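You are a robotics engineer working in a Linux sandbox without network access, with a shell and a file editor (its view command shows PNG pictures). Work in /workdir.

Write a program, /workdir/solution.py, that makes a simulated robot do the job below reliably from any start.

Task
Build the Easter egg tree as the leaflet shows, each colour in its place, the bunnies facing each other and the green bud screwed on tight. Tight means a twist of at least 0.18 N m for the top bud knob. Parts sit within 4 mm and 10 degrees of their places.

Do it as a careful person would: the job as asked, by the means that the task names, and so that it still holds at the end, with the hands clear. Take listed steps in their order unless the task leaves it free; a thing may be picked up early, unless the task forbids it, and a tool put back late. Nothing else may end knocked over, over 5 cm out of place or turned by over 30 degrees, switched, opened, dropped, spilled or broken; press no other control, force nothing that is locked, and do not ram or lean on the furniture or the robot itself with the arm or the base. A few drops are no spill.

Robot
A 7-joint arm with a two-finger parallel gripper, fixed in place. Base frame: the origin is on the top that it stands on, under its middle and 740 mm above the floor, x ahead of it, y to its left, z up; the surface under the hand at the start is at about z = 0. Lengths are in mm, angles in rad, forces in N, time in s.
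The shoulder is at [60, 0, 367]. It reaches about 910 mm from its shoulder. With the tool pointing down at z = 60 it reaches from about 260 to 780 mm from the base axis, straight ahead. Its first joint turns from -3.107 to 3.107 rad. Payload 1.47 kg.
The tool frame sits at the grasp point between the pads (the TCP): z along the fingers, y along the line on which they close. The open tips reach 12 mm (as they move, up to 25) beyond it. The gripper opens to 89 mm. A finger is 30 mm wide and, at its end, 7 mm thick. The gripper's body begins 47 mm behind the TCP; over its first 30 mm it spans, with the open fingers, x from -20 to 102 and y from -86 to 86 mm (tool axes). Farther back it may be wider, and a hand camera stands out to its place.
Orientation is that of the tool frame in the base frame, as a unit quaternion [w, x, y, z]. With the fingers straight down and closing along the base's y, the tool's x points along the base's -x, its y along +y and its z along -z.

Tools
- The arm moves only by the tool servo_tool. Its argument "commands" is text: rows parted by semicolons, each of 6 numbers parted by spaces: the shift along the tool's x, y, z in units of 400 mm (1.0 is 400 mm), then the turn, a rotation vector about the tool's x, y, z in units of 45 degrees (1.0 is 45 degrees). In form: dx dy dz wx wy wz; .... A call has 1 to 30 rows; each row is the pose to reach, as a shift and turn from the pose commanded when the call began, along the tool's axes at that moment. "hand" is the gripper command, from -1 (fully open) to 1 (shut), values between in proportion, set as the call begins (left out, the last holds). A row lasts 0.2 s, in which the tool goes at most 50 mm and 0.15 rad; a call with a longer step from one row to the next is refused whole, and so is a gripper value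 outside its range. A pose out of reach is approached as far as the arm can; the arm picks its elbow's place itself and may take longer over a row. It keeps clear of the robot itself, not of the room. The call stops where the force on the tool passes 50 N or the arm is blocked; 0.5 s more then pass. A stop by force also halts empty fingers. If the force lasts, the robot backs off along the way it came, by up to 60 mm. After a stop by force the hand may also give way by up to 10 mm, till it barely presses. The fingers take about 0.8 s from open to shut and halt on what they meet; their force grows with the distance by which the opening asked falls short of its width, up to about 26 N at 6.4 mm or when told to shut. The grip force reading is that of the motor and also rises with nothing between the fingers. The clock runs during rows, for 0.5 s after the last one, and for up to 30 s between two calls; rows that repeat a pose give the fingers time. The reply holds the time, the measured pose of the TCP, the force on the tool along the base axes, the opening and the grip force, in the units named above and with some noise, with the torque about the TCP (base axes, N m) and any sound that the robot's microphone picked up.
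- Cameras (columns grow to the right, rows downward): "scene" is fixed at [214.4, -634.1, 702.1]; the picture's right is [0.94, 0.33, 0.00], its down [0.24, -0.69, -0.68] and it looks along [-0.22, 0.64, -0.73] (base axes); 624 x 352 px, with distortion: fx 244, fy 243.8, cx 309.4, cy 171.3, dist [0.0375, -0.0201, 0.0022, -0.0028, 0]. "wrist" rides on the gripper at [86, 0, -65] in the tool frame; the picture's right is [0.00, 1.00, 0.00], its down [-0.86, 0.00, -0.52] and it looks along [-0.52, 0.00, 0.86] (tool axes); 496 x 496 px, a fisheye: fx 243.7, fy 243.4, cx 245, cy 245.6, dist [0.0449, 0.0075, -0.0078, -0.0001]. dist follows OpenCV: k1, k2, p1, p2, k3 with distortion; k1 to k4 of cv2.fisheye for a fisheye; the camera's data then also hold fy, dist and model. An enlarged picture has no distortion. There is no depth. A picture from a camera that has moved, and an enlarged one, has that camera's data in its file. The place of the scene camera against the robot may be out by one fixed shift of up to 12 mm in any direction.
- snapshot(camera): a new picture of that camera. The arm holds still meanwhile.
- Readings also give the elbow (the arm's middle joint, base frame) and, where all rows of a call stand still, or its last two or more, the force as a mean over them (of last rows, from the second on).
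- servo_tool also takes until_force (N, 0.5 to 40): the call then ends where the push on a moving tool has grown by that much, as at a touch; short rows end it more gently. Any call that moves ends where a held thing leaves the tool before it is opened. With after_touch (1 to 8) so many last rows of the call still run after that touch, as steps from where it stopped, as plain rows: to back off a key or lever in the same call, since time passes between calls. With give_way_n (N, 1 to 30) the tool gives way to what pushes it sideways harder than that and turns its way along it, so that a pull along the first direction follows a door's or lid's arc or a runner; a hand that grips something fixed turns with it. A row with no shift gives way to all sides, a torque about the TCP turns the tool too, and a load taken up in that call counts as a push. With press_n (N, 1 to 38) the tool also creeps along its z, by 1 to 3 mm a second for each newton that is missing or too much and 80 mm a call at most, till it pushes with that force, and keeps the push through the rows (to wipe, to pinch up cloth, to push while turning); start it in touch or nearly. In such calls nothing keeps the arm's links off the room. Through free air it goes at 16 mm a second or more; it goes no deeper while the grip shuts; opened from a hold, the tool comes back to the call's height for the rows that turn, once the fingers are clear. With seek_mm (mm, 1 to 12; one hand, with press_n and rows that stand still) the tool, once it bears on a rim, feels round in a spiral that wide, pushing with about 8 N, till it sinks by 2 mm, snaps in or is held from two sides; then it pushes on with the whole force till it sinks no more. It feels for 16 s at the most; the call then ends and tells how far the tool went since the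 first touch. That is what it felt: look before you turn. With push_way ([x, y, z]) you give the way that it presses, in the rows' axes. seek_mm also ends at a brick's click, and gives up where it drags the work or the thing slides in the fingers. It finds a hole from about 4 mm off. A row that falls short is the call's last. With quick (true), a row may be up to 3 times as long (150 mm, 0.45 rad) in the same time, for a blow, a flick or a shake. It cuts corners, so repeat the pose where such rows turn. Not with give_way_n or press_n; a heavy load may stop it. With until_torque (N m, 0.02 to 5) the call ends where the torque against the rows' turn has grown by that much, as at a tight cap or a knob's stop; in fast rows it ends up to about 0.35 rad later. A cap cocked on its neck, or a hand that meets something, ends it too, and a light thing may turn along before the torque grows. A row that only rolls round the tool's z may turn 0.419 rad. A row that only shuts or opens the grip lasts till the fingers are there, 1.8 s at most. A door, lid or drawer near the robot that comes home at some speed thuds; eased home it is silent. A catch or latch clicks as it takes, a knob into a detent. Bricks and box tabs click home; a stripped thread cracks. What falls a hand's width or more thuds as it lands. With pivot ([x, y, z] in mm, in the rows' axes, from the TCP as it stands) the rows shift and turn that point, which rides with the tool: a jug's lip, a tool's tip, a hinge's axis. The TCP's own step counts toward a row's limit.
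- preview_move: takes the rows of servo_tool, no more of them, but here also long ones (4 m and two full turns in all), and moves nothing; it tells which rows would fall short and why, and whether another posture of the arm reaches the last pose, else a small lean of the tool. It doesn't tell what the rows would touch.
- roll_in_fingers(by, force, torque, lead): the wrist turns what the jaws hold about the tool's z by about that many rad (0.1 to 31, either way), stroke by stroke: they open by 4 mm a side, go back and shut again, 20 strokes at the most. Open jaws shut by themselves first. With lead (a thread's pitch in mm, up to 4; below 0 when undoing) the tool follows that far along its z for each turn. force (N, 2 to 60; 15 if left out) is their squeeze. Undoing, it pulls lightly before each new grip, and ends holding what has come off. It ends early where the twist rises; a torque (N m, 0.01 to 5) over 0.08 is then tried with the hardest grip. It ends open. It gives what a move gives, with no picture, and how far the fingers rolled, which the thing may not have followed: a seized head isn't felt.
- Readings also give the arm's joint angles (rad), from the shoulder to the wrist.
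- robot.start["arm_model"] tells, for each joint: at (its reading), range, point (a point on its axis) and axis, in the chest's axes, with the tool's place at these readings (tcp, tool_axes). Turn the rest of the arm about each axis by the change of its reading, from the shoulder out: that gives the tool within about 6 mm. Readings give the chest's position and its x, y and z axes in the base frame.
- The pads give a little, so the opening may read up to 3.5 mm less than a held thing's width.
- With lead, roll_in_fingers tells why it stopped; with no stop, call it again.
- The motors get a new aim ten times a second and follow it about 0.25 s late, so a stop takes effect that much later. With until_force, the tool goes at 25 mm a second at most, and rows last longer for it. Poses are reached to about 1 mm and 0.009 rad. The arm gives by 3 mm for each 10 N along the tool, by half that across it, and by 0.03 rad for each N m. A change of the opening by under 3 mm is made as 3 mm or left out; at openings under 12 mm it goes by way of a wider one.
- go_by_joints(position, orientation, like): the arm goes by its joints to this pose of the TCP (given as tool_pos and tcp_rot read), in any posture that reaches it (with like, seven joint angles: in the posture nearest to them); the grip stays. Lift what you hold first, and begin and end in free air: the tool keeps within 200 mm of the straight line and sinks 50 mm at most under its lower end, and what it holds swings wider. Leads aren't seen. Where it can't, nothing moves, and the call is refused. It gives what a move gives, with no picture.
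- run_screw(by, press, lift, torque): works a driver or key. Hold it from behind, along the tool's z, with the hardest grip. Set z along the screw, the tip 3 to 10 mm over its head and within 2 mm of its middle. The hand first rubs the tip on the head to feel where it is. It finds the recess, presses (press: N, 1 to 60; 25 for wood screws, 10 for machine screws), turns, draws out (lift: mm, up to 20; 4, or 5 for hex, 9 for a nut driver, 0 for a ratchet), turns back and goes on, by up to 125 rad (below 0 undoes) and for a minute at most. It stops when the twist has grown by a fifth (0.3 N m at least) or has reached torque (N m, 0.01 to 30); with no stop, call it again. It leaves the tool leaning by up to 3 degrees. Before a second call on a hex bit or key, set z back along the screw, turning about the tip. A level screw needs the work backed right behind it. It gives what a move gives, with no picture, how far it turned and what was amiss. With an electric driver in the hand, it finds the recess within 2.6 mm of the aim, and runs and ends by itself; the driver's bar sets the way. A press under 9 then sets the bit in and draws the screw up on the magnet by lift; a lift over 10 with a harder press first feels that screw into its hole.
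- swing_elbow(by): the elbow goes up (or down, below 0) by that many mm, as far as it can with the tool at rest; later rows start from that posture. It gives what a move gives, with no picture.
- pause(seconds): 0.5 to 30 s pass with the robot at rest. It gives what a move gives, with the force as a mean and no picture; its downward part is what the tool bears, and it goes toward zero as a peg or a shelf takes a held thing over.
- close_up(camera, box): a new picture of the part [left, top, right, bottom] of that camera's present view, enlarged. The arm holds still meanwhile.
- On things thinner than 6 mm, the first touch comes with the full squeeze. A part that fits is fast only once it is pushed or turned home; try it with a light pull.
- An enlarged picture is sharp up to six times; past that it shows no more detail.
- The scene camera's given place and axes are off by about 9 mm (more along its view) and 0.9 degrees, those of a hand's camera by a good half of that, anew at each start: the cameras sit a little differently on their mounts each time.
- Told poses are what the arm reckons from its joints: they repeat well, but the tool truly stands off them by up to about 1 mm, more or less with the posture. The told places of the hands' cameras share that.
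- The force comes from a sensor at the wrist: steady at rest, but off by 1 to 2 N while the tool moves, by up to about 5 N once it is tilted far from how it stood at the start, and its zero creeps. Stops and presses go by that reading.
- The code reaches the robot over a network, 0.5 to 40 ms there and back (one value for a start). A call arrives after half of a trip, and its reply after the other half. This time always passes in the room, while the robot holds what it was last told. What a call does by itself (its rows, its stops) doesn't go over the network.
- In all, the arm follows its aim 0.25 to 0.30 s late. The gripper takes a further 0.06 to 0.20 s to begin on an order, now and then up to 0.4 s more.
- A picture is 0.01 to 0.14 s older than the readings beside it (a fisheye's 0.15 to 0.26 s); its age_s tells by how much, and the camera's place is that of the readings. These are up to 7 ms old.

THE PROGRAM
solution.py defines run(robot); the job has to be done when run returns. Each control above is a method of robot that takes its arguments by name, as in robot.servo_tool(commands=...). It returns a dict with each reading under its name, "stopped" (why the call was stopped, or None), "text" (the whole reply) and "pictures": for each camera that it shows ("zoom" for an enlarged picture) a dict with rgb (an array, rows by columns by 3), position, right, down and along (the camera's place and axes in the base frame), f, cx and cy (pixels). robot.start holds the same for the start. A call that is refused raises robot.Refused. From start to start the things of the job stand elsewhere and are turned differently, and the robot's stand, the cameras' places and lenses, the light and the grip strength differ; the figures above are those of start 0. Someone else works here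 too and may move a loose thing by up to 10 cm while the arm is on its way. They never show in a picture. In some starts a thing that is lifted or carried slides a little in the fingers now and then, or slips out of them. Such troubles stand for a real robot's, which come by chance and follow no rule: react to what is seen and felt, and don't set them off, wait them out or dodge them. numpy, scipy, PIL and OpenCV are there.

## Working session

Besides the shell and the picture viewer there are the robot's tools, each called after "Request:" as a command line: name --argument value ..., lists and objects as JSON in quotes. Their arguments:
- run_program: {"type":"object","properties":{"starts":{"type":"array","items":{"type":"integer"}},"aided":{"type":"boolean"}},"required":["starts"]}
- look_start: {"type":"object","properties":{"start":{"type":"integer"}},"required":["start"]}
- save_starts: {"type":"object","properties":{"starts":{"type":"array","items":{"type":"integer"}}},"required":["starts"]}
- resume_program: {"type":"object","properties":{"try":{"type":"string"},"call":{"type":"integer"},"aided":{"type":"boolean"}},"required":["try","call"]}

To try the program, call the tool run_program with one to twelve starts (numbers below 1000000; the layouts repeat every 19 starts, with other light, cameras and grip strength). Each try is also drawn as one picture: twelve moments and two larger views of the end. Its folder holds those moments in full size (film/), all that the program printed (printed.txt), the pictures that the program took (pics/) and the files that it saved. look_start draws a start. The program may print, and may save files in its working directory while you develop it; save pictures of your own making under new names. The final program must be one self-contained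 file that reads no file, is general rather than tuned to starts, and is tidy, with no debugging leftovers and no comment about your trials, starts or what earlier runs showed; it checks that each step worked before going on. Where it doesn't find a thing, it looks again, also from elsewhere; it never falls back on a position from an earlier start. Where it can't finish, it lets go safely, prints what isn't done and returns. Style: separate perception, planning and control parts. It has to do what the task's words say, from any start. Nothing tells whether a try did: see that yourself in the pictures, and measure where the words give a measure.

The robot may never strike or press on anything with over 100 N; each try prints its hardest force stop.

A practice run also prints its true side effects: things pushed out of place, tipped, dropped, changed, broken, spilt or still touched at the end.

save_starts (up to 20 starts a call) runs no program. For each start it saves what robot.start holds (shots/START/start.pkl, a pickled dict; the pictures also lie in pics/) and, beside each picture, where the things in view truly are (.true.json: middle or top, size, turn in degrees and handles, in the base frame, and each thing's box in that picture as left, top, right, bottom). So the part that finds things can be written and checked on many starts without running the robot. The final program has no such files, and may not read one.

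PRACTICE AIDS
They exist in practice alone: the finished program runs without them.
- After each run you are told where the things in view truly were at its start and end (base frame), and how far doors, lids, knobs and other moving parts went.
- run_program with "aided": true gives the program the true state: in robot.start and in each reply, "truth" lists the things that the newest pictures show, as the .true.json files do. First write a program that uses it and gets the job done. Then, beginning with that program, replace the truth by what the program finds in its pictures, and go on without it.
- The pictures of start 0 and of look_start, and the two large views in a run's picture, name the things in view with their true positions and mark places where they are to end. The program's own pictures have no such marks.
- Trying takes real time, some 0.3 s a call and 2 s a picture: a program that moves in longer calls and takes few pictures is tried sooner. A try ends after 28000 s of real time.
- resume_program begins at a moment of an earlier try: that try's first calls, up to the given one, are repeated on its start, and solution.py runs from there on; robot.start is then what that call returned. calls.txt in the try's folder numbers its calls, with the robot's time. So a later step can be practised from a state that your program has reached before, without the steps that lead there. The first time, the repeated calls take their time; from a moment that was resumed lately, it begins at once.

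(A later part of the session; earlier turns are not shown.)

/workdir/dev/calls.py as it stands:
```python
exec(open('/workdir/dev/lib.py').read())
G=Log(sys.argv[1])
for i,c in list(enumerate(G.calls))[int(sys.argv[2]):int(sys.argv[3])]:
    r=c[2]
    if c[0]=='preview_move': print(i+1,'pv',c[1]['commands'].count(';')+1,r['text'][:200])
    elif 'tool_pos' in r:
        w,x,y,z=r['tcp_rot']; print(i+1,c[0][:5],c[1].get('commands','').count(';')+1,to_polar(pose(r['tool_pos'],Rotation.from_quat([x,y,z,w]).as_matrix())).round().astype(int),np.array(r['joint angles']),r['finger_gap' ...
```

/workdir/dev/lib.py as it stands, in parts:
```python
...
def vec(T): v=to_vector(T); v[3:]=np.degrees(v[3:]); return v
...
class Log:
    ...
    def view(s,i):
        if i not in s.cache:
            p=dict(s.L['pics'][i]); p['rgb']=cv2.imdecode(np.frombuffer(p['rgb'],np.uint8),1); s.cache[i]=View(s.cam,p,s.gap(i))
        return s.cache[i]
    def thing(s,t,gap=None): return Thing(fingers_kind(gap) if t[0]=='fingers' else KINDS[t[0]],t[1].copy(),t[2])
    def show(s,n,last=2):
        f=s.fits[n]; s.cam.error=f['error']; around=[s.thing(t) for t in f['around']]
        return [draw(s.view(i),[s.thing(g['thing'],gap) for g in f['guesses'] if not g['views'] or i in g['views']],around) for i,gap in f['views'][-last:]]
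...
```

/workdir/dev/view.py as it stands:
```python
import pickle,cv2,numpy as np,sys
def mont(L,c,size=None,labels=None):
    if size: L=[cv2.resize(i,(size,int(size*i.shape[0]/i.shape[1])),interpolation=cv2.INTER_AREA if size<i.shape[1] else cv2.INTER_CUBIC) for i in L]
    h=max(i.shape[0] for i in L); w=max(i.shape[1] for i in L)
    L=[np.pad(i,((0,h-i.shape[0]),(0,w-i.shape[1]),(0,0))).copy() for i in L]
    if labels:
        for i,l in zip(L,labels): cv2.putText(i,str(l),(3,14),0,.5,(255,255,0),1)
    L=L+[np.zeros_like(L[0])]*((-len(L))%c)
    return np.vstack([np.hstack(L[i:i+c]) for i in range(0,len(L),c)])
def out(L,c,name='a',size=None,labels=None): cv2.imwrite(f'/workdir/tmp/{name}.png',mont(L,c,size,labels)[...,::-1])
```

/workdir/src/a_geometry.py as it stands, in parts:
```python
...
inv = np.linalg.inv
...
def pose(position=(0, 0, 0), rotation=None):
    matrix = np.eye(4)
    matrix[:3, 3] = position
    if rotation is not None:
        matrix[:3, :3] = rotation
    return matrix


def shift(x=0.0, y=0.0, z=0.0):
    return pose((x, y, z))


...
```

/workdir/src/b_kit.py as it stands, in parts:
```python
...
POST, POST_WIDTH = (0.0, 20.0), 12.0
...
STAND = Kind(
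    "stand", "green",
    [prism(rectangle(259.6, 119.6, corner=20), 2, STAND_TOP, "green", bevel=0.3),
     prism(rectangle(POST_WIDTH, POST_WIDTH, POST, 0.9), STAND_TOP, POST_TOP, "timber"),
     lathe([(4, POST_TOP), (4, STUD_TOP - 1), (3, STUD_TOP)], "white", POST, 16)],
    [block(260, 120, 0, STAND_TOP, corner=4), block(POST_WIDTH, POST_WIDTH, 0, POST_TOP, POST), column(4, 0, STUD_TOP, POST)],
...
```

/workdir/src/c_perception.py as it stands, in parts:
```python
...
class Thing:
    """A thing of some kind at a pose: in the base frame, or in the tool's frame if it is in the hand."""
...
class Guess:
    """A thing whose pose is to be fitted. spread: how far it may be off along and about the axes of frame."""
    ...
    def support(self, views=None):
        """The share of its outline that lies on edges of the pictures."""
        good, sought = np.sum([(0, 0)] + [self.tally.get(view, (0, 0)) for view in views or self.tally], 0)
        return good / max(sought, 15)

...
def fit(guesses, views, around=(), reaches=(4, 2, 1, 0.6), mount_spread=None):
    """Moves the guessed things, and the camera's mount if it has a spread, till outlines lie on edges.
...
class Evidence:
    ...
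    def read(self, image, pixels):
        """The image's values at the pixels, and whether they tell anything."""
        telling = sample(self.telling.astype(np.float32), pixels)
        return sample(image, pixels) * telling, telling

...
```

Request:
run_program --starts '[136,137,138,139,140,153,154]'

```text
start 136: the program ran to its end; ended at 1524 s after 1000 calls; force stops 0; side effects: none; picture: runs/065_start136/film.png
truly, at the start (base frame, mm): tree stand middle [249.0, 32.0, 97.0], turned -78.0 degrees; short trunk sleeve middle [321.0, 229.0, 11.0], turned 100.0 degrees; long branch middle [432.0, 109.0, 12.0], turned 83.0 degrees; painted egg middle [401.0, -152.0, 21.0], turned -104.0 degrees; painted egg middle [332.0, -451.0, 21.0], turned 93.0 degrees; painted egg middle [299.0, -166.0, 21.0], turned 178.0 degrees; painted egg middle [288.0, -376.0, 21.0], turned -58.0 degrees; long trunk sleeve middle [289.0, 352.0, 25.0], turned -103.0 degrees; medium branch middle [110.0, 385.0, 12.0], turned -17.0 degrees; painted egg middle [221.0, -376.0, 21.0], turned -24.0 degrees; painted egg middle [156.0, -260.0, 21.0], turned -32.0 degrees; long trunk sleeve middle [121.0, 290.0, 25.0], turned -20.0 degrees; short branch middle [291.0, 291.0, 12.0], turned 3.0 degrees; painted egg middle [238.0, -465.0, 21.0], turned 150.0 degrees; painted egg middle [457.0, -140.0, 21.0], turned -77.0 degrees; wooden bunny middle [399.0, -79.0, 38.0], turned -107.0 degrees
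truly, at the end (base frame, mm): tree stand middle [295.0, 32.0, 97.0], turned -90.0 degrees; short trunk sleeve middle [315.0, 31.0, 34.0], turned 48.0 degrees; long branch middle [315.0, 32.0, 56.0], turned -90.0 degrees; painted egg middle [315.0, 92.0, 78.0], turned 2.0 degrees; painted egg middle [315.0, -28.0, 78.0], turned 63.0 degrees; painted egg middle [315.0, -76.0, 78.0], turned 134.0 degrees; painted egg middle [315.0, 140.0, 78.0], turned 93.0 degrees; long trunk sleeve middle [315.0, 32.0, 82.0], turned -153.0 degrees; medium branch middle [315.0, 32.0, 118.0], turned 180.0 degrees; painted egg middle [246.0, 33.0, 140.0], turned 66.0 degrees; painted egg middle [385.0, 31.0, 140.0], turned -12.0 degrees; long trunk sleeve middle [315.0, 32.0, 144.0], turned -65.0 degrees; short branch middle [315.0, 32.0, 180.0], turned 90.0 degrees; painted egg middle [316.0, 89.0, 201.0], turned -45.0 degrees; painted egg middle [315.0, -23.0, 201.0], turned -138.0 degrees; wooden bunny middle [261.0, 122.0, 53.0], turned -90.0 degrees
The tree is built and the bud is tight.
1000 calls 285 pics 1102s (robot 698s)

start 137: the program ran to its end; ended at 1844 s after 1298 calls; force stops 0; side effects: none; picture: runs/065_start137/film.png
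truly, at the start (base frame, mm): tree stand middle [214.0, -162.0, 97.0], turned -135.0 degrees; short trunk sleeve middle [601.0, 132.0, 11.0], turned -36.0 degrees; long branch middle [390.0, -33.0, 12.0], turned 125.0 degrees; painted egg middle [11.0, -438.0, 21.0], turned 70.0 degrees; painted egg middle [332.0, -464.0, 21.0], turned -55.0 degrees; painted egg middle [358.0, -222.0, 21.0], turned 33.0 degrees; painted egg middle [207.0, -408.0, 21.0], turned -72.0 degrees; long trunk sleeve middle [554.0, -63.0, 25.0], turned 156.0 degrees; medium branch middle [446.0, 47.0, 12.0], turned -42.0 degrees; painted egg middle [-116.0, -329.0, 21.0], turned 11.0 degrees; painted egg middle [60.0, -151.0, 21.0], turned -13.0 degrees; long trunk sleeve middle [428.0, -193.0, 25.0], turned -56.0 degrees; short branch middle [497.0, 156.0, 12.0], turned 19.0 degrees; painted egg middle [262.0, -362.0, 21.0], turned 129.0 degrees; painted egg middle [145.0, -523.0, 21.0], turned 0.0 degrees; wooden bunny middle [122.0, -323.0, 38.0], turned -151.0 degrees
truly, at the end (base frame, mm): tree stand middle [215.0, -164.0, 97.0], turned -136.0 degrees; short trunk sleeve middle [229.0, -178.0, 34.0], turned -127.0 degrees; long branch middle [229.0, -179.0, 56.0], turned 44.0 degrees; painted egg middle [272.0, -137.0, 78.0], turned -156.0 degrees; painted egg middle [186.0, -220.0, 78.0], turned -58.0 degrees; painted egg middle [152.0, -254.0, 78.0], turned -101.0 degrees; painted egg middle [306.0, -103.0, 78.0], turned 16.0 degrees; long trunk sleeve middle [229.0, -179.0, 82.0], turned -73.0 degrees; medium branch middle [229.0, -178.0, 118.0], turned -46.0 degrees; painted egg middle [277.0, -228.0, 140.0], turned 86.0 degrees; painted egg middle [180.0, -128.0, 140.0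], turned 14.0 degrees; long trunk sleeve middle [229.0, -179.0, 144.0], turned -132.0 degrees; short branch middle [229.0, -178.0, 180.0], turned -136.0 degrees; painted egg middle [269.0, -140.0, 201.0], turned -127.0 degrees; painted egg middle [189.0, -217.0, 201.0], turned -61.0 degrees; wooden bunny middle [256.0, -77.0, 53.0], turned -136.0 degrees
Setback: the long sleeve is stuck on its way home.
Setback: the long sleeve is stuck on its way home.
The tree is built and the bud is tight.
1296 calls 395 pics 1388s (robot 843s)

start 138: the program ran to its end; ended at 1461 s after 962 calls; force stops 0; side effects: none; picture: runs/065_start138/film.png
truly, at the start (base frame, mm): tree stand middle [281.0, 113.0, 97.0], turned -96.0 degrees; short trunk sleeve middle [45.0, 449.0, 11.0], turned -121.0 degrees; long branch middle [429.0, 286.0, 12.0], turned 93.0 degrees; painted egg middle [446.0, -30.0, 21.0], turned 77.0 degrees; painted egg middle [379.0, -213.0, 21.0], turned -159.0 degrees; painted egg middle [181.0, -208.0, 21.0], turned -162.0 degrees; painted egg middle [571.0, -15.0, 21.0], turned -22.0 degrees; long trunk sleeve middle [37.0, 232.0, 25.0], turned -177.0 degrees; medium branch middle [299.0, 400.0, 12.0], turned -4.0 degrees; painted egg middle [354.0, -296.0, 21.0], turned -69.0 degrees; painted egg middle [336.0, -131.0, 21.0], turned 88.0 degrees; long trunk sleeve middle [417.0, 480.0, 25.0], turned -29.0 degrees; short branch middle [258.0, 329.0, 12.0], turned -13.0 degrees; painted egg middle [227.0, -77.0, 21.0], turned 129.0 degrees; painted egg middle [514.0, -217.0, 21.0], turned -19.0 degrees; wooden bunny middle [383.0, -5.0, 38.0], turned -102.0 degrees
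truly, at the end (base frame, mm): tree stand middle [281.0, 112.0, 97.0], turned -96.0 degrees; short trunk sleeve middle [301.0, 111.0, 34.0], turned -157.0 degrees; long branch middle [301.0, 110.0, 56.0], turned 84.0 degrees; painted egg middle [308.0, 169.0, 78.0], turned 161.0 degrees; painted egg middle [295.0, 51.0, 78.0], turned 120.0 degrees; painted egg middle [289.0, 3.0, 78.0], turned 175.0 degrees; painted egg middle [314.0, 217.0, 78.0], turned 119.0 degrees; long trunk sleeve middle [301.0, 111.0, 144.0], turned 116.0 degrees; medium branch middle [301.0, 111.0, 118.0], turned -7.0 degrees; painted egg middle [231.0, 119.0, 139.0], turned -121.0 degrees; painted egg middle [370.0, 103.0, 139.0], turned 80.0 degrees; long trunk sleeve middle [301.0, 110.0, 82.0], turned -66.0 degrees; short branch middle [301.0, 111.0, 180.0], turned 83.0 degrees; painted egg middle [295.0, 55.0, 201.0], turned 77.0 degrees; painted egg middle [309.0, 166.0, 201.0], turned 79.0 degrees; wooden bunny middle [257.0, 206.0, 53.0], turned -96.0 degrees
The tree is built and the bud is tight.
962 calls 276 pics 1063s (robot 683s)

start 139: the program ran to its end; ended at 1637 s after 1077 calls; force stops 0; side effects: none; picture: runs/065_start139/film.png
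truly, at the start (base frame, mm): tree stand middle [288.0, 30.0, 97.0], turned -102.0 degrees; short trunk sleeve middle [384.0, 519.0, 11.0], turned 168.0 degrees; long branch middle [280.0, 218.0, 12.0], turned -2.0 degrees; painted egg middle [347.0, -218.0, 21.0], turned -162.0 degrees; painted egg middle [507.0, -322.0, 21.0], turned -30.0 degrees; painted egg middle [162.0, -117.0, 21.0], turned -98.0 degrees; painted egg middle [543.0, -12.0, 21.0], turned -115.0 degrees; long trunk sleeve middle [397.0, 308.0, 25.0], turned -28.0 degrees; medium branch middle [216.0, 286.0, 12.0], turned -175.0 degrees; painted egg middle [280.0, -376.0, 21.0], turned 92.0 degrees; painted egg middle [200.0, -384.0, 21.0], turned 68.0 degrees; long trunk sleeve middle [338.0, 369.0, 25.0], turned -81.0 degrees; short branch middle [199.0, 400.0, 12.0], turned 12.0 degrees; painted egg middle [67.0, -177.0, 21.0], turned -68.0 degrees; painted egg middle [196.0, -526.0, 21.0], turned 34.0 degrees; wooden bunny middle [407.0, -203.0, 38.0], turned -109.0 degrees
truly, at the end (base frame, mm): tree stand middle [288.0, 30.0, 97.0], turned -102.0 degrees; short trunk sleeve middle [307.0, 26.0, 34.0], turned -40.0 degrees; long branch middle [308.0, 26.0, 56.0], turned 77.0 degrees; painted egg middle [321.0, 84.0, 78.0], turned -32.0 degrees; painted egg middle [294.0, -33.0, 78.0], turned -102.0 degrees; painted egg middle [283.0, -79.0, 78.0], turned -156.0 degrees; painted egg middle [332.0, 131.0, 78.0], turned 6.0 degrees; long trunk sleeve middle [308.0, 26.0, 144.0], turned -101.0 degrees; medium branch middle [308.0, 26.0, 118.0], turned 166.0 degrees; painted egg middle [239.0, 42.0, 139.0], turned 153.0 degrees; painted egg middle [376.0, 9.0, 139.0], turned 110.0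 degrees; long trunk sleeve middle [307.0, 26.0, 82.0], turned -139.0 degrees; short branch middle [308.0, 26.0, 180.0], turned 76.0 degrees; painted egg middle [294.0, -28.0, 201.0], turned -82.0 degrees; painted egg middle [321.0, 80.0, 201.0], turned -175.0 degrees; wooden bunny middle [275.0, 127.0, 53.0], turned -102.0 degrees
Setback: a move was stopped: stopped in row 11: the force on the tool changed by as much as was asked; the commanded pose now lies on the row's line, as far along as the tool got.
The tree is built and the bud is tight.
1076 calls 307 pics 1192s (robot 749s)

start 140: the program ran to its end; ended at 1824 s after 1220 calls; force stops 0; side effects: none; picture: runs/065_start140/film.png
truly, at the start (base frame, mm): tree stand middle [343.0, 124.0, 97.0], turned -87.0 degrees; short trunk sleeve middle [288.0, 563.0, 11.0], turned -84.0 degrees; long branch middle [310.0, 338.0, 12.0], turned 175.0 degrees; painted egg middle [-16.0, -177.0, 21.0], turned 0.0 degrees; painted egg middle [316.0, -268.0, 21.0], turned 131.0 degrees; painted egg middle [323.0, -83.0, 21.0], turned 64.0 degrees; painted egg middle [375.0, -349.0, 21.0], turned -152.0 degrees; long trunk sleeve middle [52.0, 421.0, 25.0], turned -140.0 degrees; medium branch middle [217.0, 424.0, 12.0], turned -161.0 degrees; painted egg middle [392.0, -281.0, 21.0], turned -148.0 degrees; painted egg middle [487.0, -55.0, 21.0], turned 149.0 degrees; long trunk sleeve middle [440.0, 454.0, 25.0], turned -153.0 degrees; short branch middle [173.0, 593.0, 12.0], turned 2.0 degrees; painted egg middle [153.0, 52.0, 21.0], turned 74.0 degrees; painted egg middle [201.0, -185.0, 21.0], turned -22.0 degrees; wooden bunny middle [382.0, -54.0, 38.0], turned -101.0 degrees
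truly, at the end (base frame, mm): tree stand middle [343.0, 124.0, 97.0], turned -87.0 degrees; short trunk sleeve middle [363.0, 125.0, 34.0], turned -79.0 degrees; long branch middle [363.0, 125.0, 56.0], turned -87.0 degrees; painted egg middle [367.0, 65.0, 78.0], turned 18.0 degrees; painted egg middle [361.0, 185.0, 78.0], turned -91.0 degrees; painted egg middle [369.0, 18.0, 78.0], turned 2.0 degrees; painted egg middle [358.0, 233.0, 78.0], turned -30.0 degrees; long trunk sleeve middle [364.0, 125.0, 144.0], turned 96.0 degrees; medium branch middle [363.0, 125.0, 118.0], turned -177.0 degrees; painted egg middle [294.0, 122.0, 140.0], turned -116.0 degrees; painted egg middle [433.0, 128.0, 139.0], turned 167.0 degrees; long trunk sleeve middle [363.0, 126.0, 82.0], turned -179.0 degrees; short branch middle [364.0, 125.0, 180.0], turned 93.0 degrees; painted egg middle [367.0, 70.0, 201.0], turned 2.0 degrees; painted egg middle [362.0, 181.0, 201.0], turned 145.0 degrees; wooden bunny middle [304.0, 213.0, 53.0], turned -86.0 degrees
Setback: the white bunny found no way in.
Setback: the long branch has moved.
The tree is built and the bud is tight.
1220 calls 358 pics 1285s (robot 776s)

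start 153: the program ran to its end; ended at 1717 s after 1134 calls; force stops 0; side effects: none; picture: runs/065_start153/film.png
truly, at the start (base frame, mm): tree stand middle [277.0, -117.0, 97.0], turned -141.0 degrees; short trunk sleeve middle [602.0, 40.0, 11.0], turned -49.0 degrees; long branch middle [431.0, 29.0, 12.0], turned -55.0 degrees; painted egg middle [-106.0, -401.0, 21.0], turned -71.0 degrees; painted egg middle [156.0, -345.0, 21.0], turned 44.0 degrees; painted egg middle [52.0, -387.0, 21.0], turned 47.0 degrees; painted egg middle [431.0, -454.0, 21.0], turned 109.0 degrees; long trunk sleeve middle [267.0, 194.0, 25.0], turned -43.0 degrees; medium branch middle [529.0, 256.0, 12.0], turned -80.0 degrees; painted egg middle [129.0, -571.0, 21.0], turned 62.0 degrees; painted egg middle [119.0, -224.0, 21.0], turned 82.0 degrees; long trunk sleeve middle [421.0, -126.0, 25.0], turned 14.0 degrees; short branch middle [494.0, 80.0, 12.0], turned -51.0 degrees; painted egg middle [-108.0, -175.0, 21.0], turned 127.0 degrees; painted egg middle [207.0, -516.0, 21.0], turned 30.0 degrees; wooden bunny middle [235.0, -370.0, 38.0], turned -158.0 degrees
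truly, at the end (base frame, mm): tree stand middle [277.0, -118.0, 97.0], turned -130.0 degrees; short trunk sleeve middle [292.0, -131.0, 34.0], turned 121.0 degrees; long branch middle [293.0, -131.0, 56.0], turned 50.0 degrees; painted egg middle [254.0, -177.0, 78.0], turned -66.0 degrees; painted egg middle [331.0, -85.0, 78.0], turned 169.0 degrees; painted egg middle [362.0, -49.0, 78.0], turned 172.0 degrees; painted egg middle [223.0, -214.0, 78.0], turned 171.0 degrees; long trunk sleeve middle [293.0, -132.0, 144.0], turned -99.0 degrees; medium branch middle [293.0, -131.0, 118.0], turned 140.0 degrees; painted egg middle [239.0, -86.0, 140.0], turned 127.0 degrees; painted egg middle [346.0, -176.0, 139.0], turned 117.0 degrees; long trunk sleeve middle [292.0, -131.0, 82.0], turned 3.0 degrees; short branch middle [293.0, -131.0, 180.0], turned 50.0 degrees; painted egg middle [257.0, -173.0, 201.0], turned 118.0 degrees; painted egg middle [329.0, -89.0, 201.0], turned 154.0 degrees; wooden bunny middle [309.0, -27.0, 53.0], turned -130.0 degrees
Setback: the short sleeve has moved.
The tree is built and the bud is tight.
1134 calls 317 pics 1197s (robot 751s)

start 154: the program ran to its end; ended at 1696 s after 1311 calls; force stops 0; side effects: none; picture: runs/065_start154/film.png
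truly, at the start (base frame, mm): tree stand middle [295.0, 84.0, 97.0], turned -6.0 degrees; short trunk sleeve middle [784.0, 246.0, 11.0], turned 110.0 degrees; long branch middle [537.0, 170.0, 12.0], turned -53.0 degrees; painted egg middle [143.0, -193.0, 21.0], turned -3.0 degrees; painted egg middle [202.0, -436.0, 21.0], turned -21.0 degrees; painted egg middle [380.0, -291.0, 21.0], turned -135.0 degrees; painted egg middle [68.0, -327.0, 21.0], turned -80.0 degrees; long trunk sleeve middle [726.0, 170.0, 25.0], turned 8.0 degrees; medium branch middle [494.0, 474.0, 12.0], turned -145.0 degrees; painted egg middle [72.0, -159.0, 21.0], turned -158.0 degrees; painted egg middle [183.0, -152.0, 21.0], turned 140.0 degrees; long trunk sleeve middle [357.0, 268.0, 25.0], turned 6.0 degrees; short branch middle [545.0, 315.0, 12.0], turned -57.0 degrees; painted egg middle [177.0, -366.0, 21.0], turned 111.0 degrees; painted egg middle [537.0, -204.0, 21.0], turned -96.0 degrees; wooden bunny middle [336.0, -141.0, 38.0], turned -121.0 degrees
truly, at the end (base frame, mm): tree stand middle [386.0, 86.0, 97.0], turned -31.0 degrees; short trunk sleeve middle [396.0, 103.0, 34.0], turned 67.0 degrees; long branch middle [396.0, 104.0, 56.0], turned -30.0 degrees; painted egg middle [448.0, 73.0, 78.0], turned 55.0 degrees; painted egg middle [345.0, 134.0, 78.0], turned -21.0 degrees; painted egg middle [490.0, 49.0, 78.0], turned -106.0 degrees; painted egg middle [304.0, 158.0, 78.0], turned 133.0 degrees; long trunk sleeve middle [396.0, 104.0, 82.0], turned -155.0 degrees; medium branch middle [396.0, 104.0, 118.0], turned -121.0 degrees; painted egg middle [432.0, 164.0, 140.0], turned -10.0 degrees; painted egg middle [360.0, 44.0, 140.0], turned 79.0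 degrees; long trunk sleeve middle [397.0, 104.0, 144.0], turned -85.0 degrees; short branch middle [397.0, 104.0, 180.0], turned 149.0 degrees; painted egg middle [349.0, 132.0, 201.0], turned -40.0 degrees; painted egg middle [445.0, 75.0, 201.0], turned -21.0 degrees; wooden bunny middle [291.0, 104.0, 53.0], turned -30.0 degrees
Setback: the tulip is not where it was.
The tree is built and the bud is tight.
1311 calls 315 pics 1219s (robot 740s)
```

```bash
cd /workdir; for s in 136 137 138 139 140 153 154; do dev/n 065_start$s | grep -v "roll_in\|go_by_joints" | cut -c1-150 | head -32; done
```

```text
== 065_start136
[98] LOOKED mount [-2.9  0.2  2.5 -0.2 -0.  -0.5] found 19 of 19 ['bud']
[98] MOVE STAND [44.  0.] -12.0 !
[254] SLID brown bunny 4.2 mm 1.2 deg s0.88
[293] PUT DOWN short sleeve
[297] plan short sleeve  c12.5 hold (0, 0, 15) [ 74 493  27 106  63] [  5 261  49 116  63] !
[327] feel 7 True [319.7  21.6  49.8] [0.4, 0.3, 1.4] !
[368] feel 7 True [314.5  70.6  75.8] [0.7, -0.4, -0.4] !
[793] PUT DOWN bud
[871] twist 0.336 grip 28.1
[965] branch short branch [-0.7 -0.1  0.3 -0.   0.3 -0.7] s0.68 !
== 065_start137
[101] LOOKED mount [ 1.3  5.7 -5.2 -0.8 -0.1  0.4] found 19 of 19 ['bud']
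[130] PUT DOWN yellow egg
[294] plan short sleeve  c12.6 hold (0, 0, 15) [ 15 555  26 -90  63] [ -44  249   48 -121   63] !
[366] feel 7 True [ 201.9 -203.8   72.8] [-2.2, -2.3, 2.1] !
[449] feel 7 True [ 184.9 -223.3   84.4] [-1.1, -1.7, 1.6] !
[560]  #289 track_stand stand [-2.5 -0.4  0.3 -0.   0.   0.2] s0.95 !
[571] feel 7 True [ 224.9 -181.9  227. ] [0.7, 0.1, -0.1] !
[573] feel 9 True [ 225.4 -181.5  204.3] [2.9, 0.6, -2.9] !
[574] feel 11 True [ 225.5 -181.2  202.2] [1.2, 0.2, -3.9] !
[574] TROUBLE in insert the long sleeve is stuck on its way home
[581] TROUBLE in command a move was refused: it found no way there; nothing moved
[596] PUT DOWN long sleeve
[655]  #297 track_stand stand [ 1.6  1.7 -0.9 -0.2 -0.4 -0.9] s0.83 !
[655] SITS long sleeve False !
[655] LOOKED mount [ 1.3  5.7 -5.2 -0.8 -0.1  0.4] found 9 of 9 ['bud']
[695] TROUBLE in command a move was refused: it found no way there; nothing moved
[705]  #361 track_stand stand [ 3.3 -0.2  0.2 -0.  -0.   0. ] s0.98 !
[718] feel 7 True [ 231.9 -178.2  226.6] [1.4, 2.1, 0.4] !
[720] feel 9 True [ 232.1 -178.4  202.6] [1.2, 0.9, -1.0] !
[721] feel 11 True [ 231.7 -178.6  171.8] [1.0, 2.3, -1.0] !
[721] TROUBLE in insert the long sleeve is stuck on its way home
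[731] PUT DOWN long sleeve
[844] SITS long sleeve False !
[844] LOOKED mount [ 1.3  5.7 -5.2 -0.8 -0.1  0.4] found 9 of 9 ['bud']
[920] feel 7 True [ 245.3 -196.3  203.3] [1.0, 2.0, 0.0] !
[923] feel 9 False [ 245.9 -196.6  132.6] [0.9, 1.5, 6.1] !
[1105] PUT DOWN bud
[1180] twist 0.364 grip 28.4
== 065_start138
[98] LOOKED mount [-2.9  0.1 -4.8  0.4  0.2  0.7] found 19 of 19 ['bud']
[266] plan short sleeve  c12.7 hold (0, 0, 15) [ 91 449  27  89  63] [ 22 271  49 121  63] !
[269] CUT 19 of 20 [ 0.8 -0.3 -0.1  2.8 -1.6 -0.   1.6] !
[271] CUT 6 of 9 [ 3.1 -1.  -2.3  2.1 -2.5 -0.4  0.8] !
[272] ODD ['out of reach, approached as far as the arm can: row 2 (row 2: joint 1, 5 at its end (1 is at the shoulder); short by 14.0 mm and 0.105 rad
[320]  #144 locate long branch [ 0.8 -5.1 -0.4  0.3  0.1 -0. ] s0.87 !
[331] SLID long branch 3.5 mm 0.9 deg s0.85
[546] feel 7 True [301.2 114.2 162.1] [-2.6, 3.1, -2.8] !
[548] feel 9 True [300.7 114.2 151.7] [-1.4, 1.3, -1.6] !
[549] feel 11 True [300.9 114.  107. ] [-1.4, 0.7, -0.3] !
[579] SLID medium branch 4.7 mm 5.0 deg s0.86
[734] SLID short branch 2.5 mm 1.9 deg s0.79
[771] PUT DOWN bud
[846] twist 0.377 grip 27.4
== 065_start139
[101] LOOKED mount [ 0.5  1.2 -6.7 -0.4 -0.2  0.2] found 19 of 19 ['bud']
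[242] TROUBLE in command a move was refused: it found no way there; nothing moved
[267] plan short sleeve  c12.6 hold (0, 0, 15) [ 59 613  27 -89  63] [  4 254  49 119  63] !
[330] TROUBLE in take a move was stopped: stopped in row 11: the force on the tool changed by as much as was asked; the commanded pose now lies on the
[389] LOOKED mount [ 0.5  1.2 -6.7 -0.4 -0.2  0.2] found 14 of 14 ['bud']
[393] plan long branch  c12.9 hold (25, 0, 7.5) [ 50 248  30 -53 -25] [ 11 257  75  66 -25] !
[417] SLID long branch 2.5 mm 1.1 deg s0.80
[735] SLID yellow egg 3.1 mm 2.1 deg s0.86
[781] feel 7 True [308.9  26.3 161.1] [-0.1, 0.3, 0.4] !
[826] plan bud LYING c12.4 hold (0, 0, 27) [ 10 386  30  88 -26] [-12 403  31 102  63] !
[846] PUT DOWN bud
[917] twist 0.230 grip 22.2
[937] twist 0.253 grip 21.9
[957] twist 0.303 grip 22.2
[1041] branch short branch [-1.5 -0.6 -0.2 -0.1  0.3 -1.3] s0.67 !
== 065_start140
[98] LOOKED mount [ 2.  -2.  -2.4  0.6 -0.1  0.2] found 19 of 19 ['bud']
[199] SLID white bunny 2.3 mm 7.2 deg s0.83
[258] TROUBLE in insert the white bunny found no way in
[264] SLID white bunny 0.4 mm 3.4 deg s0.88
[269] PUT DOWN white bunny
[329] SITS white bunny False !
[329] LOOKED mount [ 2.  -2.  -2.4  0.6 -0.1  0.2] found 17 of 17 ['bud']
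[396] SLID brown bunny 2.4 mm 3.1 deg s0.90
[407] feel 7 True [314.3  40.6  64.5] [-0.8, 0.9, 0.7] !
[409] feel 9 True [314.5  40.2  64.3] [-1.1, 0.7, 1.0] !
[417] plan short sleeve  c13.1 hold (0, 0, 15) [ 67 604  27  68  63] [ 21 334  50 117  63] !
[421] CUT 10 of 16 [-1.8 -0.3  2.3  2.6 -0.6 -0.6  0.5] !
[422] CUT 3 of 9 [-2.2 -0.8  2.6  2.  -1.2 -1.1  0.5] !
[423] CUT 1 of 7 [-2.2 -1.   2.7  1.7 -1.4 -1.3  0.6] !
[425] CUT 0 of 6 [-2.4 -1.   3.   1.6 -1.6 -1.1  0.6] !
[481]  #239 locate long branch [ 0.   0.  -0.3 -0.   0.   0. ] s0.37 !
[483] TROUBLE in take the long branch has moved
[543] LOOKED mount [ 2.  -2.  -2.4  0.6 -0.1  0.2] found 14 of 14 ['bud']
[931] feel 7 True [365.3 125.5 197.9] [0.5, 0.3, -2.5] !
[933] feel 9 True [364.8 125.  196.7] [-0.1, 0.0, -2.9] !
[934] feel 11 False [365.3 124.8 159.8] [-0.5, -0.4, 2.2] !
[997] SLID bud 1.8 mm 7.1 deg s0.81
[1005] PUT DOWN bud
[1034] PUT DOWN bud
[1102] twist 0.317 grip 28.2
== 065_start153
[110] LOOKED mount [-0.2 -2.1 -4.1 -0.   0.2 -0.4] found 19 of 19 ['bud']
[110] MOVE STAND [0. 0.] 12.0 !
[248] plan brown bunny  c16.5 hold (15, 0, 42.5) [-92 282  56 149  12] [-46 210  70 -83  12] !
[321] PUT DOWN short sleeve
[325] plan short sleeve  c12.8 hold (0, 0, 15) [-46 433  27 106  63] [-31 273  49 127  63] !
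[337]  #135 locate short sleeve [-0.1 -0.  -0.3 -0.  -0.  -0. ] s0.58 !
[339] TROUBLE in take the short sleeve has moved
[408] LOOKED mount [-0.2 -2.1 -4.1 -0.   0.2 -0.4] found 15 of 15 ['bud']
[412] plan short sleeve  c12.9 hold (0, 0, 15) [-44 430  27 -91  63] [-31 273  48 127  63] !
[471]  #221 locate long branch [-2.   4.7  0.3 -0.1 -0.1  0.1] s0.82 !
[488] SLID long branch 2.5 mm 0.5 deg s0.76
[498] feel 7 True [ 314.7 -103.8  142.2] [3.6, 0.7, 0.9] !
[501] feel 9 True [ 314.8 -103.6   75. ] [3.2, 1.7, 2.5] !
[851] feel 7 True [ 295.9 -132.5  181. ] [0.2, -1.1, 0.5] !
[853] feel 9 True [ 295.2 -133.5  160.4] [0.4, -1.6, 1.5] !
[922] PUT DOWN bud
[989] twist 0.287 grip 28.4
[1009] twist 0.303 grip 28.0
== 065_start154
[100] CUT 12 of 17 [ 2.   1.4 -2.2  2.7  0.9  1.6  0.5] !
[102] CUT 4 of 9 [ 2.3  1.7 -1.9  2.5  1.   1.6  0.9] !
[104] CUT 1 of 6 [ 2.5  1.7 -1.8  2.3  0.8  1.6  1.2] !
[106] CUT 0 of 5 [ 2.6  1.7 -1.7  2.3  0.7  1.6  1.3] !
[161] CUT 0 of 4 [ 2.6  1.7 -1.7  2.3  0.7  1.6  1.3] !
[161] LOOKED mount [-3.4 -2.7 -5.5 -0.4 -0.4  0. ] found 19 of 19 ['bud']
[358] PUT DOWN tulip
[409]  #99 locate tulip [-0.  0.  0.  0.  0.  0.] s0.00 !
[409] TROUBLE in take the tulip is not where it was
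[469] LOOKED mount [-3.4 -2.7 -5.5 -0.4 -0.4  0. ] found 18 of 18 ['bud']
[469] MOVE STAND [90.  0.] -25.0 !
[544] SLID white bunny 0.7 mm 3.7 deg s0.86
[552] SLID white bunny 1.4 mm 1.3 deg s0.94
[608] plan short sleeve  c13.3 hold (0, 0, 15) [ 20 757  27 -49  63] [ 19 351  49 -94  63] !
[668] SLID long branch 2.5 mm 0.4 deg s0.88
[668]  #235 track_stand stand [-1.   0.9 -2.1  0.1  0.  -0.7] s0.93 !
[680] feel 7 True [424.8  85.1  72.9] [-1.5, -1.0, 1.1] !
[883] feel 7 True [398.1 100.1 196.2] [0.6, -0.7, -0.3] !
[886] feel 9 False [397.7 100.9 107.9] [-0.5, -0.5, 5.5] !
[923]  #347 track_stand stand [ 2.4 -0.3 -0.9  0.1  0.1 -0.3] s0.95 !
[931] feel 7 True [416.3 138.  131.1] [-0.8, -1.0, 0.9] !
[997]  #379 stand_is_gone stand [ 0.3  2.5 -0.5 -0.  -0.  -0.9] s0.89 !
[1050] feel 7 True [398.1 102.1 160. ] [-1.0, -0.6, 0.7] !
[1116] SLID bud 1.2 mm 0.4 deg s0.78
[1121] PUT DOWN bud
[1197] twist 0.340 grip 28.3
[1278] branch short branch [-1.1 -0.2 -0.1  0.4  1.9 -0.9] s0.69 !
```

```bash
cd /workdir; python3 dev/calls.py 065_start137 552 578 | cut -c1-140; sed -n '/^\[5[4-7][0-9]\]/p' runs/065_start137/notes.txt | cut -c1-130; python3 dev/calls.py 065_start137 700 724 | cut -c1-140;  sed -n '/^\[7[0-2][0-9]\]/p' runs/065_start137/notes.txt | cut -c1-130
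```

```text
553 pv 6 every row is in reach
554 servo 22 [-40 285 243  73  46   1] [-0.4   0.45 -1.1   2.5  -2.06 -1.34  0.23] 27.6 [0.7, -0.2, 0.2] 
555 swing 1 [-40 286 243  73  46   1] [-0.65  0.32 -0.82  2.48 -2.15 -1.21  0.33] 27.6 [0.7, -0.1, -0.1] 
556 servo 7 [-48 244 274 108  46   0] [-0.68  0.4  -0.79  2.26 -2.48 -1.43  0.17] 27.6 [1.0, 0.3, -0.4] 
557 swing 1 [-47 244 274 108  46   0] [-0.93  0.33 -0.49  2.24 -2.54 -1.37  0.27] 27.6 [0.5, -0.4, -0.1] 
558 servo 3 [-48 244 274 108  46   0] [-0.94  0.33 -0.49  2.24 -2.54 -1.38  0.27] 27.6 [0.6, 0.3, 0.0] 
561 servo 5 [-48 246 253 108  46   1] [-0.95  0.4  -0.49  2.24 -2.52 -1.35  0.22] 27.6 [0.7, 0.2, 0.1] 
564 servo 3 [-48 247 253 109  46   0] [-0.95  0.4  -0.48  2.23 -2.52 -1.35  0.21] 27.6 [0.7, 0.1, 0.3] 
565 servo 3 [-48 246 248 108  46   1] [-0.95  0.41 -0.49  2.24 -2.52 -1.33  0.21] 27.6 [0.8, -0.1, 0.1] 
566 servo 4 [-48 246 247 109  46   0] [-0.96  0.41 -0.48  2.24 -2.51 -1.33  0.2 ] 27.6 [0.5, 0.0, 0.2] 
567 servo 4 [-48 246 248 108  45   1] [-0.95  0.41 -0.49  2.24 -2.52 -1.33  0.22] 27.6 [1.0, 0.1, 0.0] 
568 servo 4 [-48 245 248 108  46   1] [-0.95  0.41 -0.48  2.24 -2.52 -1.34  0.21] 27.6 [0.2, 0.3, 0.3] 
569 servo 28 [-48 246 227 108  46   1] [-0.97  0.47 -0.47  2.24 -2.49 -1.3   0.16] 27.6 [1.6, 0.3, 0.3] stopped in row 20: the force on the 
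570 servo 28 [-48 246 227 108  46   0] [-0.97  0.47 -0.47  2.24 -2.49 -1.3   0.16] 27.6 [1.6, 0.9, 0.8] stopped in row 4: the force on the t
571 servo 28 [-48 246 227 109  46   0] [-0.97  0.47 -0.47  2.24 -2.49 -1.31  0.15] 27.6 [0.7, 0.1, -0.1] stopped in row 4: the force on the 
573 servo 28 [-48 246 203 108  46   0] [-0.98  0.53 -0.46  2.24 -2.46 -1.26  0.11] 27.1 [2.9, 0.6, -2.9] stopped in row 9: the force on the 
574 servo 28 [-48 246 201 109  46   0] [-0.99  0.54 -0.46  2.24 -2.45 -1.26  0.09] 27.1 [1.2, 0.2, -3.9] stopped in row 3: the force on the 
575 servo 12 [-48 245 249 108  46   1] [-0.94  0.41 -0.5   2.24 -2.52 -1.35  0.21] 27.1 [0.7, -0.2, 0.0] 
576 servo 7 [-48 247 274 108  45   0] [-0.92  0.34 -0.52  2.23 -2.54 -1.38  0.27] 27.1 [0.3, -0.5, -0.4] 
577 pv 1 every row is in reach
578 servo 8 [-48 345 379 108  31   0] [-0.74  0.31 -0.51  1.73 -2.6  -1.55  0.71] 27.1 [1.1, 0.2, 0.1] 
[543]  #283 locate long sleeve [ 0.1 -1.6  0.8  0.2  0.   0. ] s0.97 
[549]  #284 locate long sleeve [ 0.  -0.   0.1  0.2  0.   0. ] s0.98 
[552]  #285 attempt long sleeve [-0.2  0.1 -0.   0.  -0.1  0. ] s0.98 
[552]  #286 attempt long sleeve [-0.2  0.1 -0.   0.  -0.1  0. ] s0.98 
[552] taken gap 27.6 
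[555] swing_elbow None [ 277.7 -185.7  242.8]  
[557] swing_elbow None [ 224.8 -179.3  274.1]  
[560]  #287 attempt long sleeve [-0. -0. -0.  0.  0. -0.] s0.98 
[560]  #288 attempt long sleeve [-0.2 -0.1 -0.3  0.1 -0.   0.1] s0.98 
[560]  #289 track_stand stand [-2.5 -0.4  0.3 -0.   0.   0.2] s0.95 !
[563]  #290 attempt long sleeve [-0. -0. -0. -0.  0. -0.] s1.00 
[563]  #291 attempt long sleeve [-0.1 -0.1 -0.4  0.1 -0.   0.1] s1.00 
[563]  #292 track_stand stand [-0.1 -0.1  0.4 -0.   0.   0. ] s0.91 
[569] feel 3 True [ 225.5 -180.9  227.6] [1.6, 0.3, 0.3] 
[570] feel 5 True [ 225.5 -180.8  227.4] [1.6, 0.9, 0.8] 
[571] feel 7 True [ 224.9 -181.9  227. ] [0.7, 0.1, -0.1] !
[572]  #293 attempt long sleeve [ 0.3 -0.  -0.   0.1  2.1 -0. ] s0.98 
[572]  #294 attempt long sleeve [ 0.3 -0.  -0.   0.1  2.1 -0. ] s1.00 
[573] feel 9 True [ 225.4 -181.5  204.3] [2.9, 0.6, -2.9] !
[574] feel 11 True [ 225.5 -181.2  202.2] [1.2, 0.2, -3.9] !
[574] TROUBLE in insert the long sleeve is stuck on its way home
[579] swing_elbow None [ 289.8 -257.8  378.5]  
701 pv 4 every row is in reach
702 servo 15 [ -45  248  273 -121   45    0] [-1.44 -0.34  1.03  2.48 -0.23  1.44  2.46] 28.1 [1.4, 0.3, -0.5] 
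703 servo 3 [ -45  251  274 -120   45    0] [-1.45 -0.34  1.03  2.48 -0.24  1.44  2.47] 28.1 [1.6, 0.4, -0.2] 
706 servo 5 [ -45  249  252 -120   45    0] [-1.49 -0.29  1.09  2.5  -0.26  1.39  2.52] 28.1 [1.4, 0.2, 0.1] 
709 servo 3 [ -45  249  252 -120   45    0] [-1.49 -0.29  1.09  2.5  -0.26  1.39  2.52] 28.1 [1.5, 0.4, 0.1] 
710 servo 3 [ -46  250  247 -120   45    0] [-1.5  -0.27  1.09  2.51 -0.27  1.37  2.52] 28.1 [1.2, 0.4, -0.2] 
711 servo 4 [ -46  250  247 -120   45    0] [-1.5  -0.27  1.1   2.51 -0.27  1.38  2.54] 28.1 [1.3, 0.3, 0.0] 
712 servo 28 [ -46  249  228 -120   45    0] [-1.54 -0.18  1.14  2.52 -0.33  1.34  2.62] 28.1 [1.9, 0.7, 0.2] stopped in row 18: the force o
713 servo 28 [ -46  249  227 -120   45    0] [-1.54 -0.18  1.15  2.52 -0.33  1.34  2.62] 28.1 [1.9, 0.9, 0.2] stopped in row 4: the force on
714 servo 4 [ -46  250  230 -120   45    0] [-1.54 -0.18  1.14  2.52 -0.33  1.35  2.61] 28.1 [1.6, 0.5, -0.2] 
715 servo 28 [ -45  250  228 -120   45    0] [-1.54 -0.17  1.15  2.52 -0.33  1.35  2.62] 28.1 [1.7, 1.1, 0.8] stopped in row 4: the force on
716 servo 4 [ -46  249  230 -120   45    0] [-1.53 -0.19  1.14  2.52 -0.32  1.35  2.61] 28.1 [1.6, 0.2, -0.2] 
717 servo 28 [ -45  249  227 -120   45    0] [-1.54 -0.17  1.15  2.52 -0.33  1.34  2.62] 28.1 [1.5, 1.1, 0.4] stopped in row 6: the force on
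718 servo 28 [ -45  249  226 -120   45    0] [-1.54 -0.16  1.15  2.52 -0.34  1.34  2.63] 28.1 [1.4, 2.1, 0.4] stopped in row 4: the force on
720 servo 28 [ -45  249  202 -120   46    0] [-1.57 -0.    1.18  2.52 -0.45  1.33  2.77] 28.1 [1.2, 0.9, -1.0] stopped in row 10: the force 
721 servo 28 [ -46  249  172 -120   45    0] [-1.51  0.19  1.11  2.52 -0.6   1.32  2.93] 28.1 [1.0, 2.3, -1.0] stopped in row 10: the force 
722 servo 18 [ -45  250  248 -120   45    1] [-1.48 -0.26  1.09  2.51 -0.28  1.38  2.55] 28.1 [1.4, 0.4, -0.3] 
723 servo 7 [ -45  247  272 -120   45    0] [-1.44 -0.34  1.03  2.48 -0.23  1.45  2.46] 28.1 [1.7, 0.7, -0.2] 
724 pv 5 every row is in reach
[700] go_by_joints None [  14.1 -341.8  450.4]  
[705]  #359 attempt long sleeve [-0. -0. -0. -0.  0. -0.] s0.96 
[705]  #360 attempt long sleeve [-0.  -0.  -0.2 -0.1  0.   0. ] s0.97 
[705]  #361 track_stand stand [ 3.3 -0.2  0.2 -0.  -0.   0. ] s0.98 !
[708]  #362 attempt long sleeve [-0. -0. -0. -0. -0. -0.] s0.96 
[708]  #363 attempt long sleeve [-0.  -0.  -0.1 -0.1 -0.   0.1] s0.95 
[708]  #364 track_stand stand [-0.1  0.   0.1 -0.  -0.   0. ] s0.98 
[712] feel 3 True [ 231.5 -178.9  227.9] [1.9, 0.7, 0.2] 
[713] feel 5 True [ 231.4 -178.5  227.8] [1.9, 0.9, 0.2] 
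[715] feel 5 True [ 232.6 -179.3  228.6] [1.7, 1.1, 0.8] 
[717] feel 5 True [ 232.2 -178.5  227.4] [1.5, 1.1, 0.4] 
[718] feel 7 True [ 231.9 -178.2  226.6] [1.4, 2.1, 0.4] !
[719]  #365 attempt long sleeve [ 0.   0.1 -0.  -0.1 -0.  -0. ] s0.99 
[719]  #366 attempt long sleeve [ 0.   0.1 -0.  -0.1 -0.  -0. ] s0.99 
[720] feel 9 True [ 232.1 -178.4  202.6] [1.2, 0.9, -1.0] !
[721] feel 11 True [ 231.7 -178.6  171.8] [1.0, 2.3, -1.0] !
[721] TROUBLE in insert the long sleeve is stuck on its way home
[726]  #367 attempt long sleeve [-0.  0. -0. -0. -0.  0.] s0.98 
[726]  #368 attempt long sleeve [-0.  0.  0. -0. -0.  0.] s0.98 
[729] feel 2.5 True [ -54.4 -447.9   51. ] [1.4, 0.4, 0.4] 
```

```bash
cd /workdir; python3 - <<'E'
exec(open('/workdir/dev/lib.py').read())
G=Log('065_start137')
ims=G.show(292,4)[1::2]+G.show(364,4)[1::2]
out(ims,2,'a',700)
for n in (292,364):
    f=G.fits[n]; G.cam.error=f['error']; vs=[G.view(i) for i,_ in f['views']]
    st=G.thing(f['guesses'][0]['thing'])
    for sp in ([2,2,.5,.08,.08,1],[2,2,1,1,1,1]):
        g=Guess(Thing(STAND,st.pose.copy()),sp,st.pose@shift(*POST,180)); fit([g],vs,[G.thing(t) for t in f['around']],(3,1.5,.7)); print(n,vec(inv(g.frame)@g.thing.pose@inv(g.first)@g.frame),g.support())
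E
```

```text
292 [ 0.07  0.03  0.3  -0.02  0.01 -0.03] 0.9217391304347826
292 [ 0.52  1.53  0.52 -0.55  0.09 -0.08] 0.9224137931034483
364 [-0.09  0.01  0.1  -0.   -0.01  0.01] 0.9789473684210527
364 [-0.85  0.28  0.04 -0.09 -0.23  0.01] 0.9789473684210527
```

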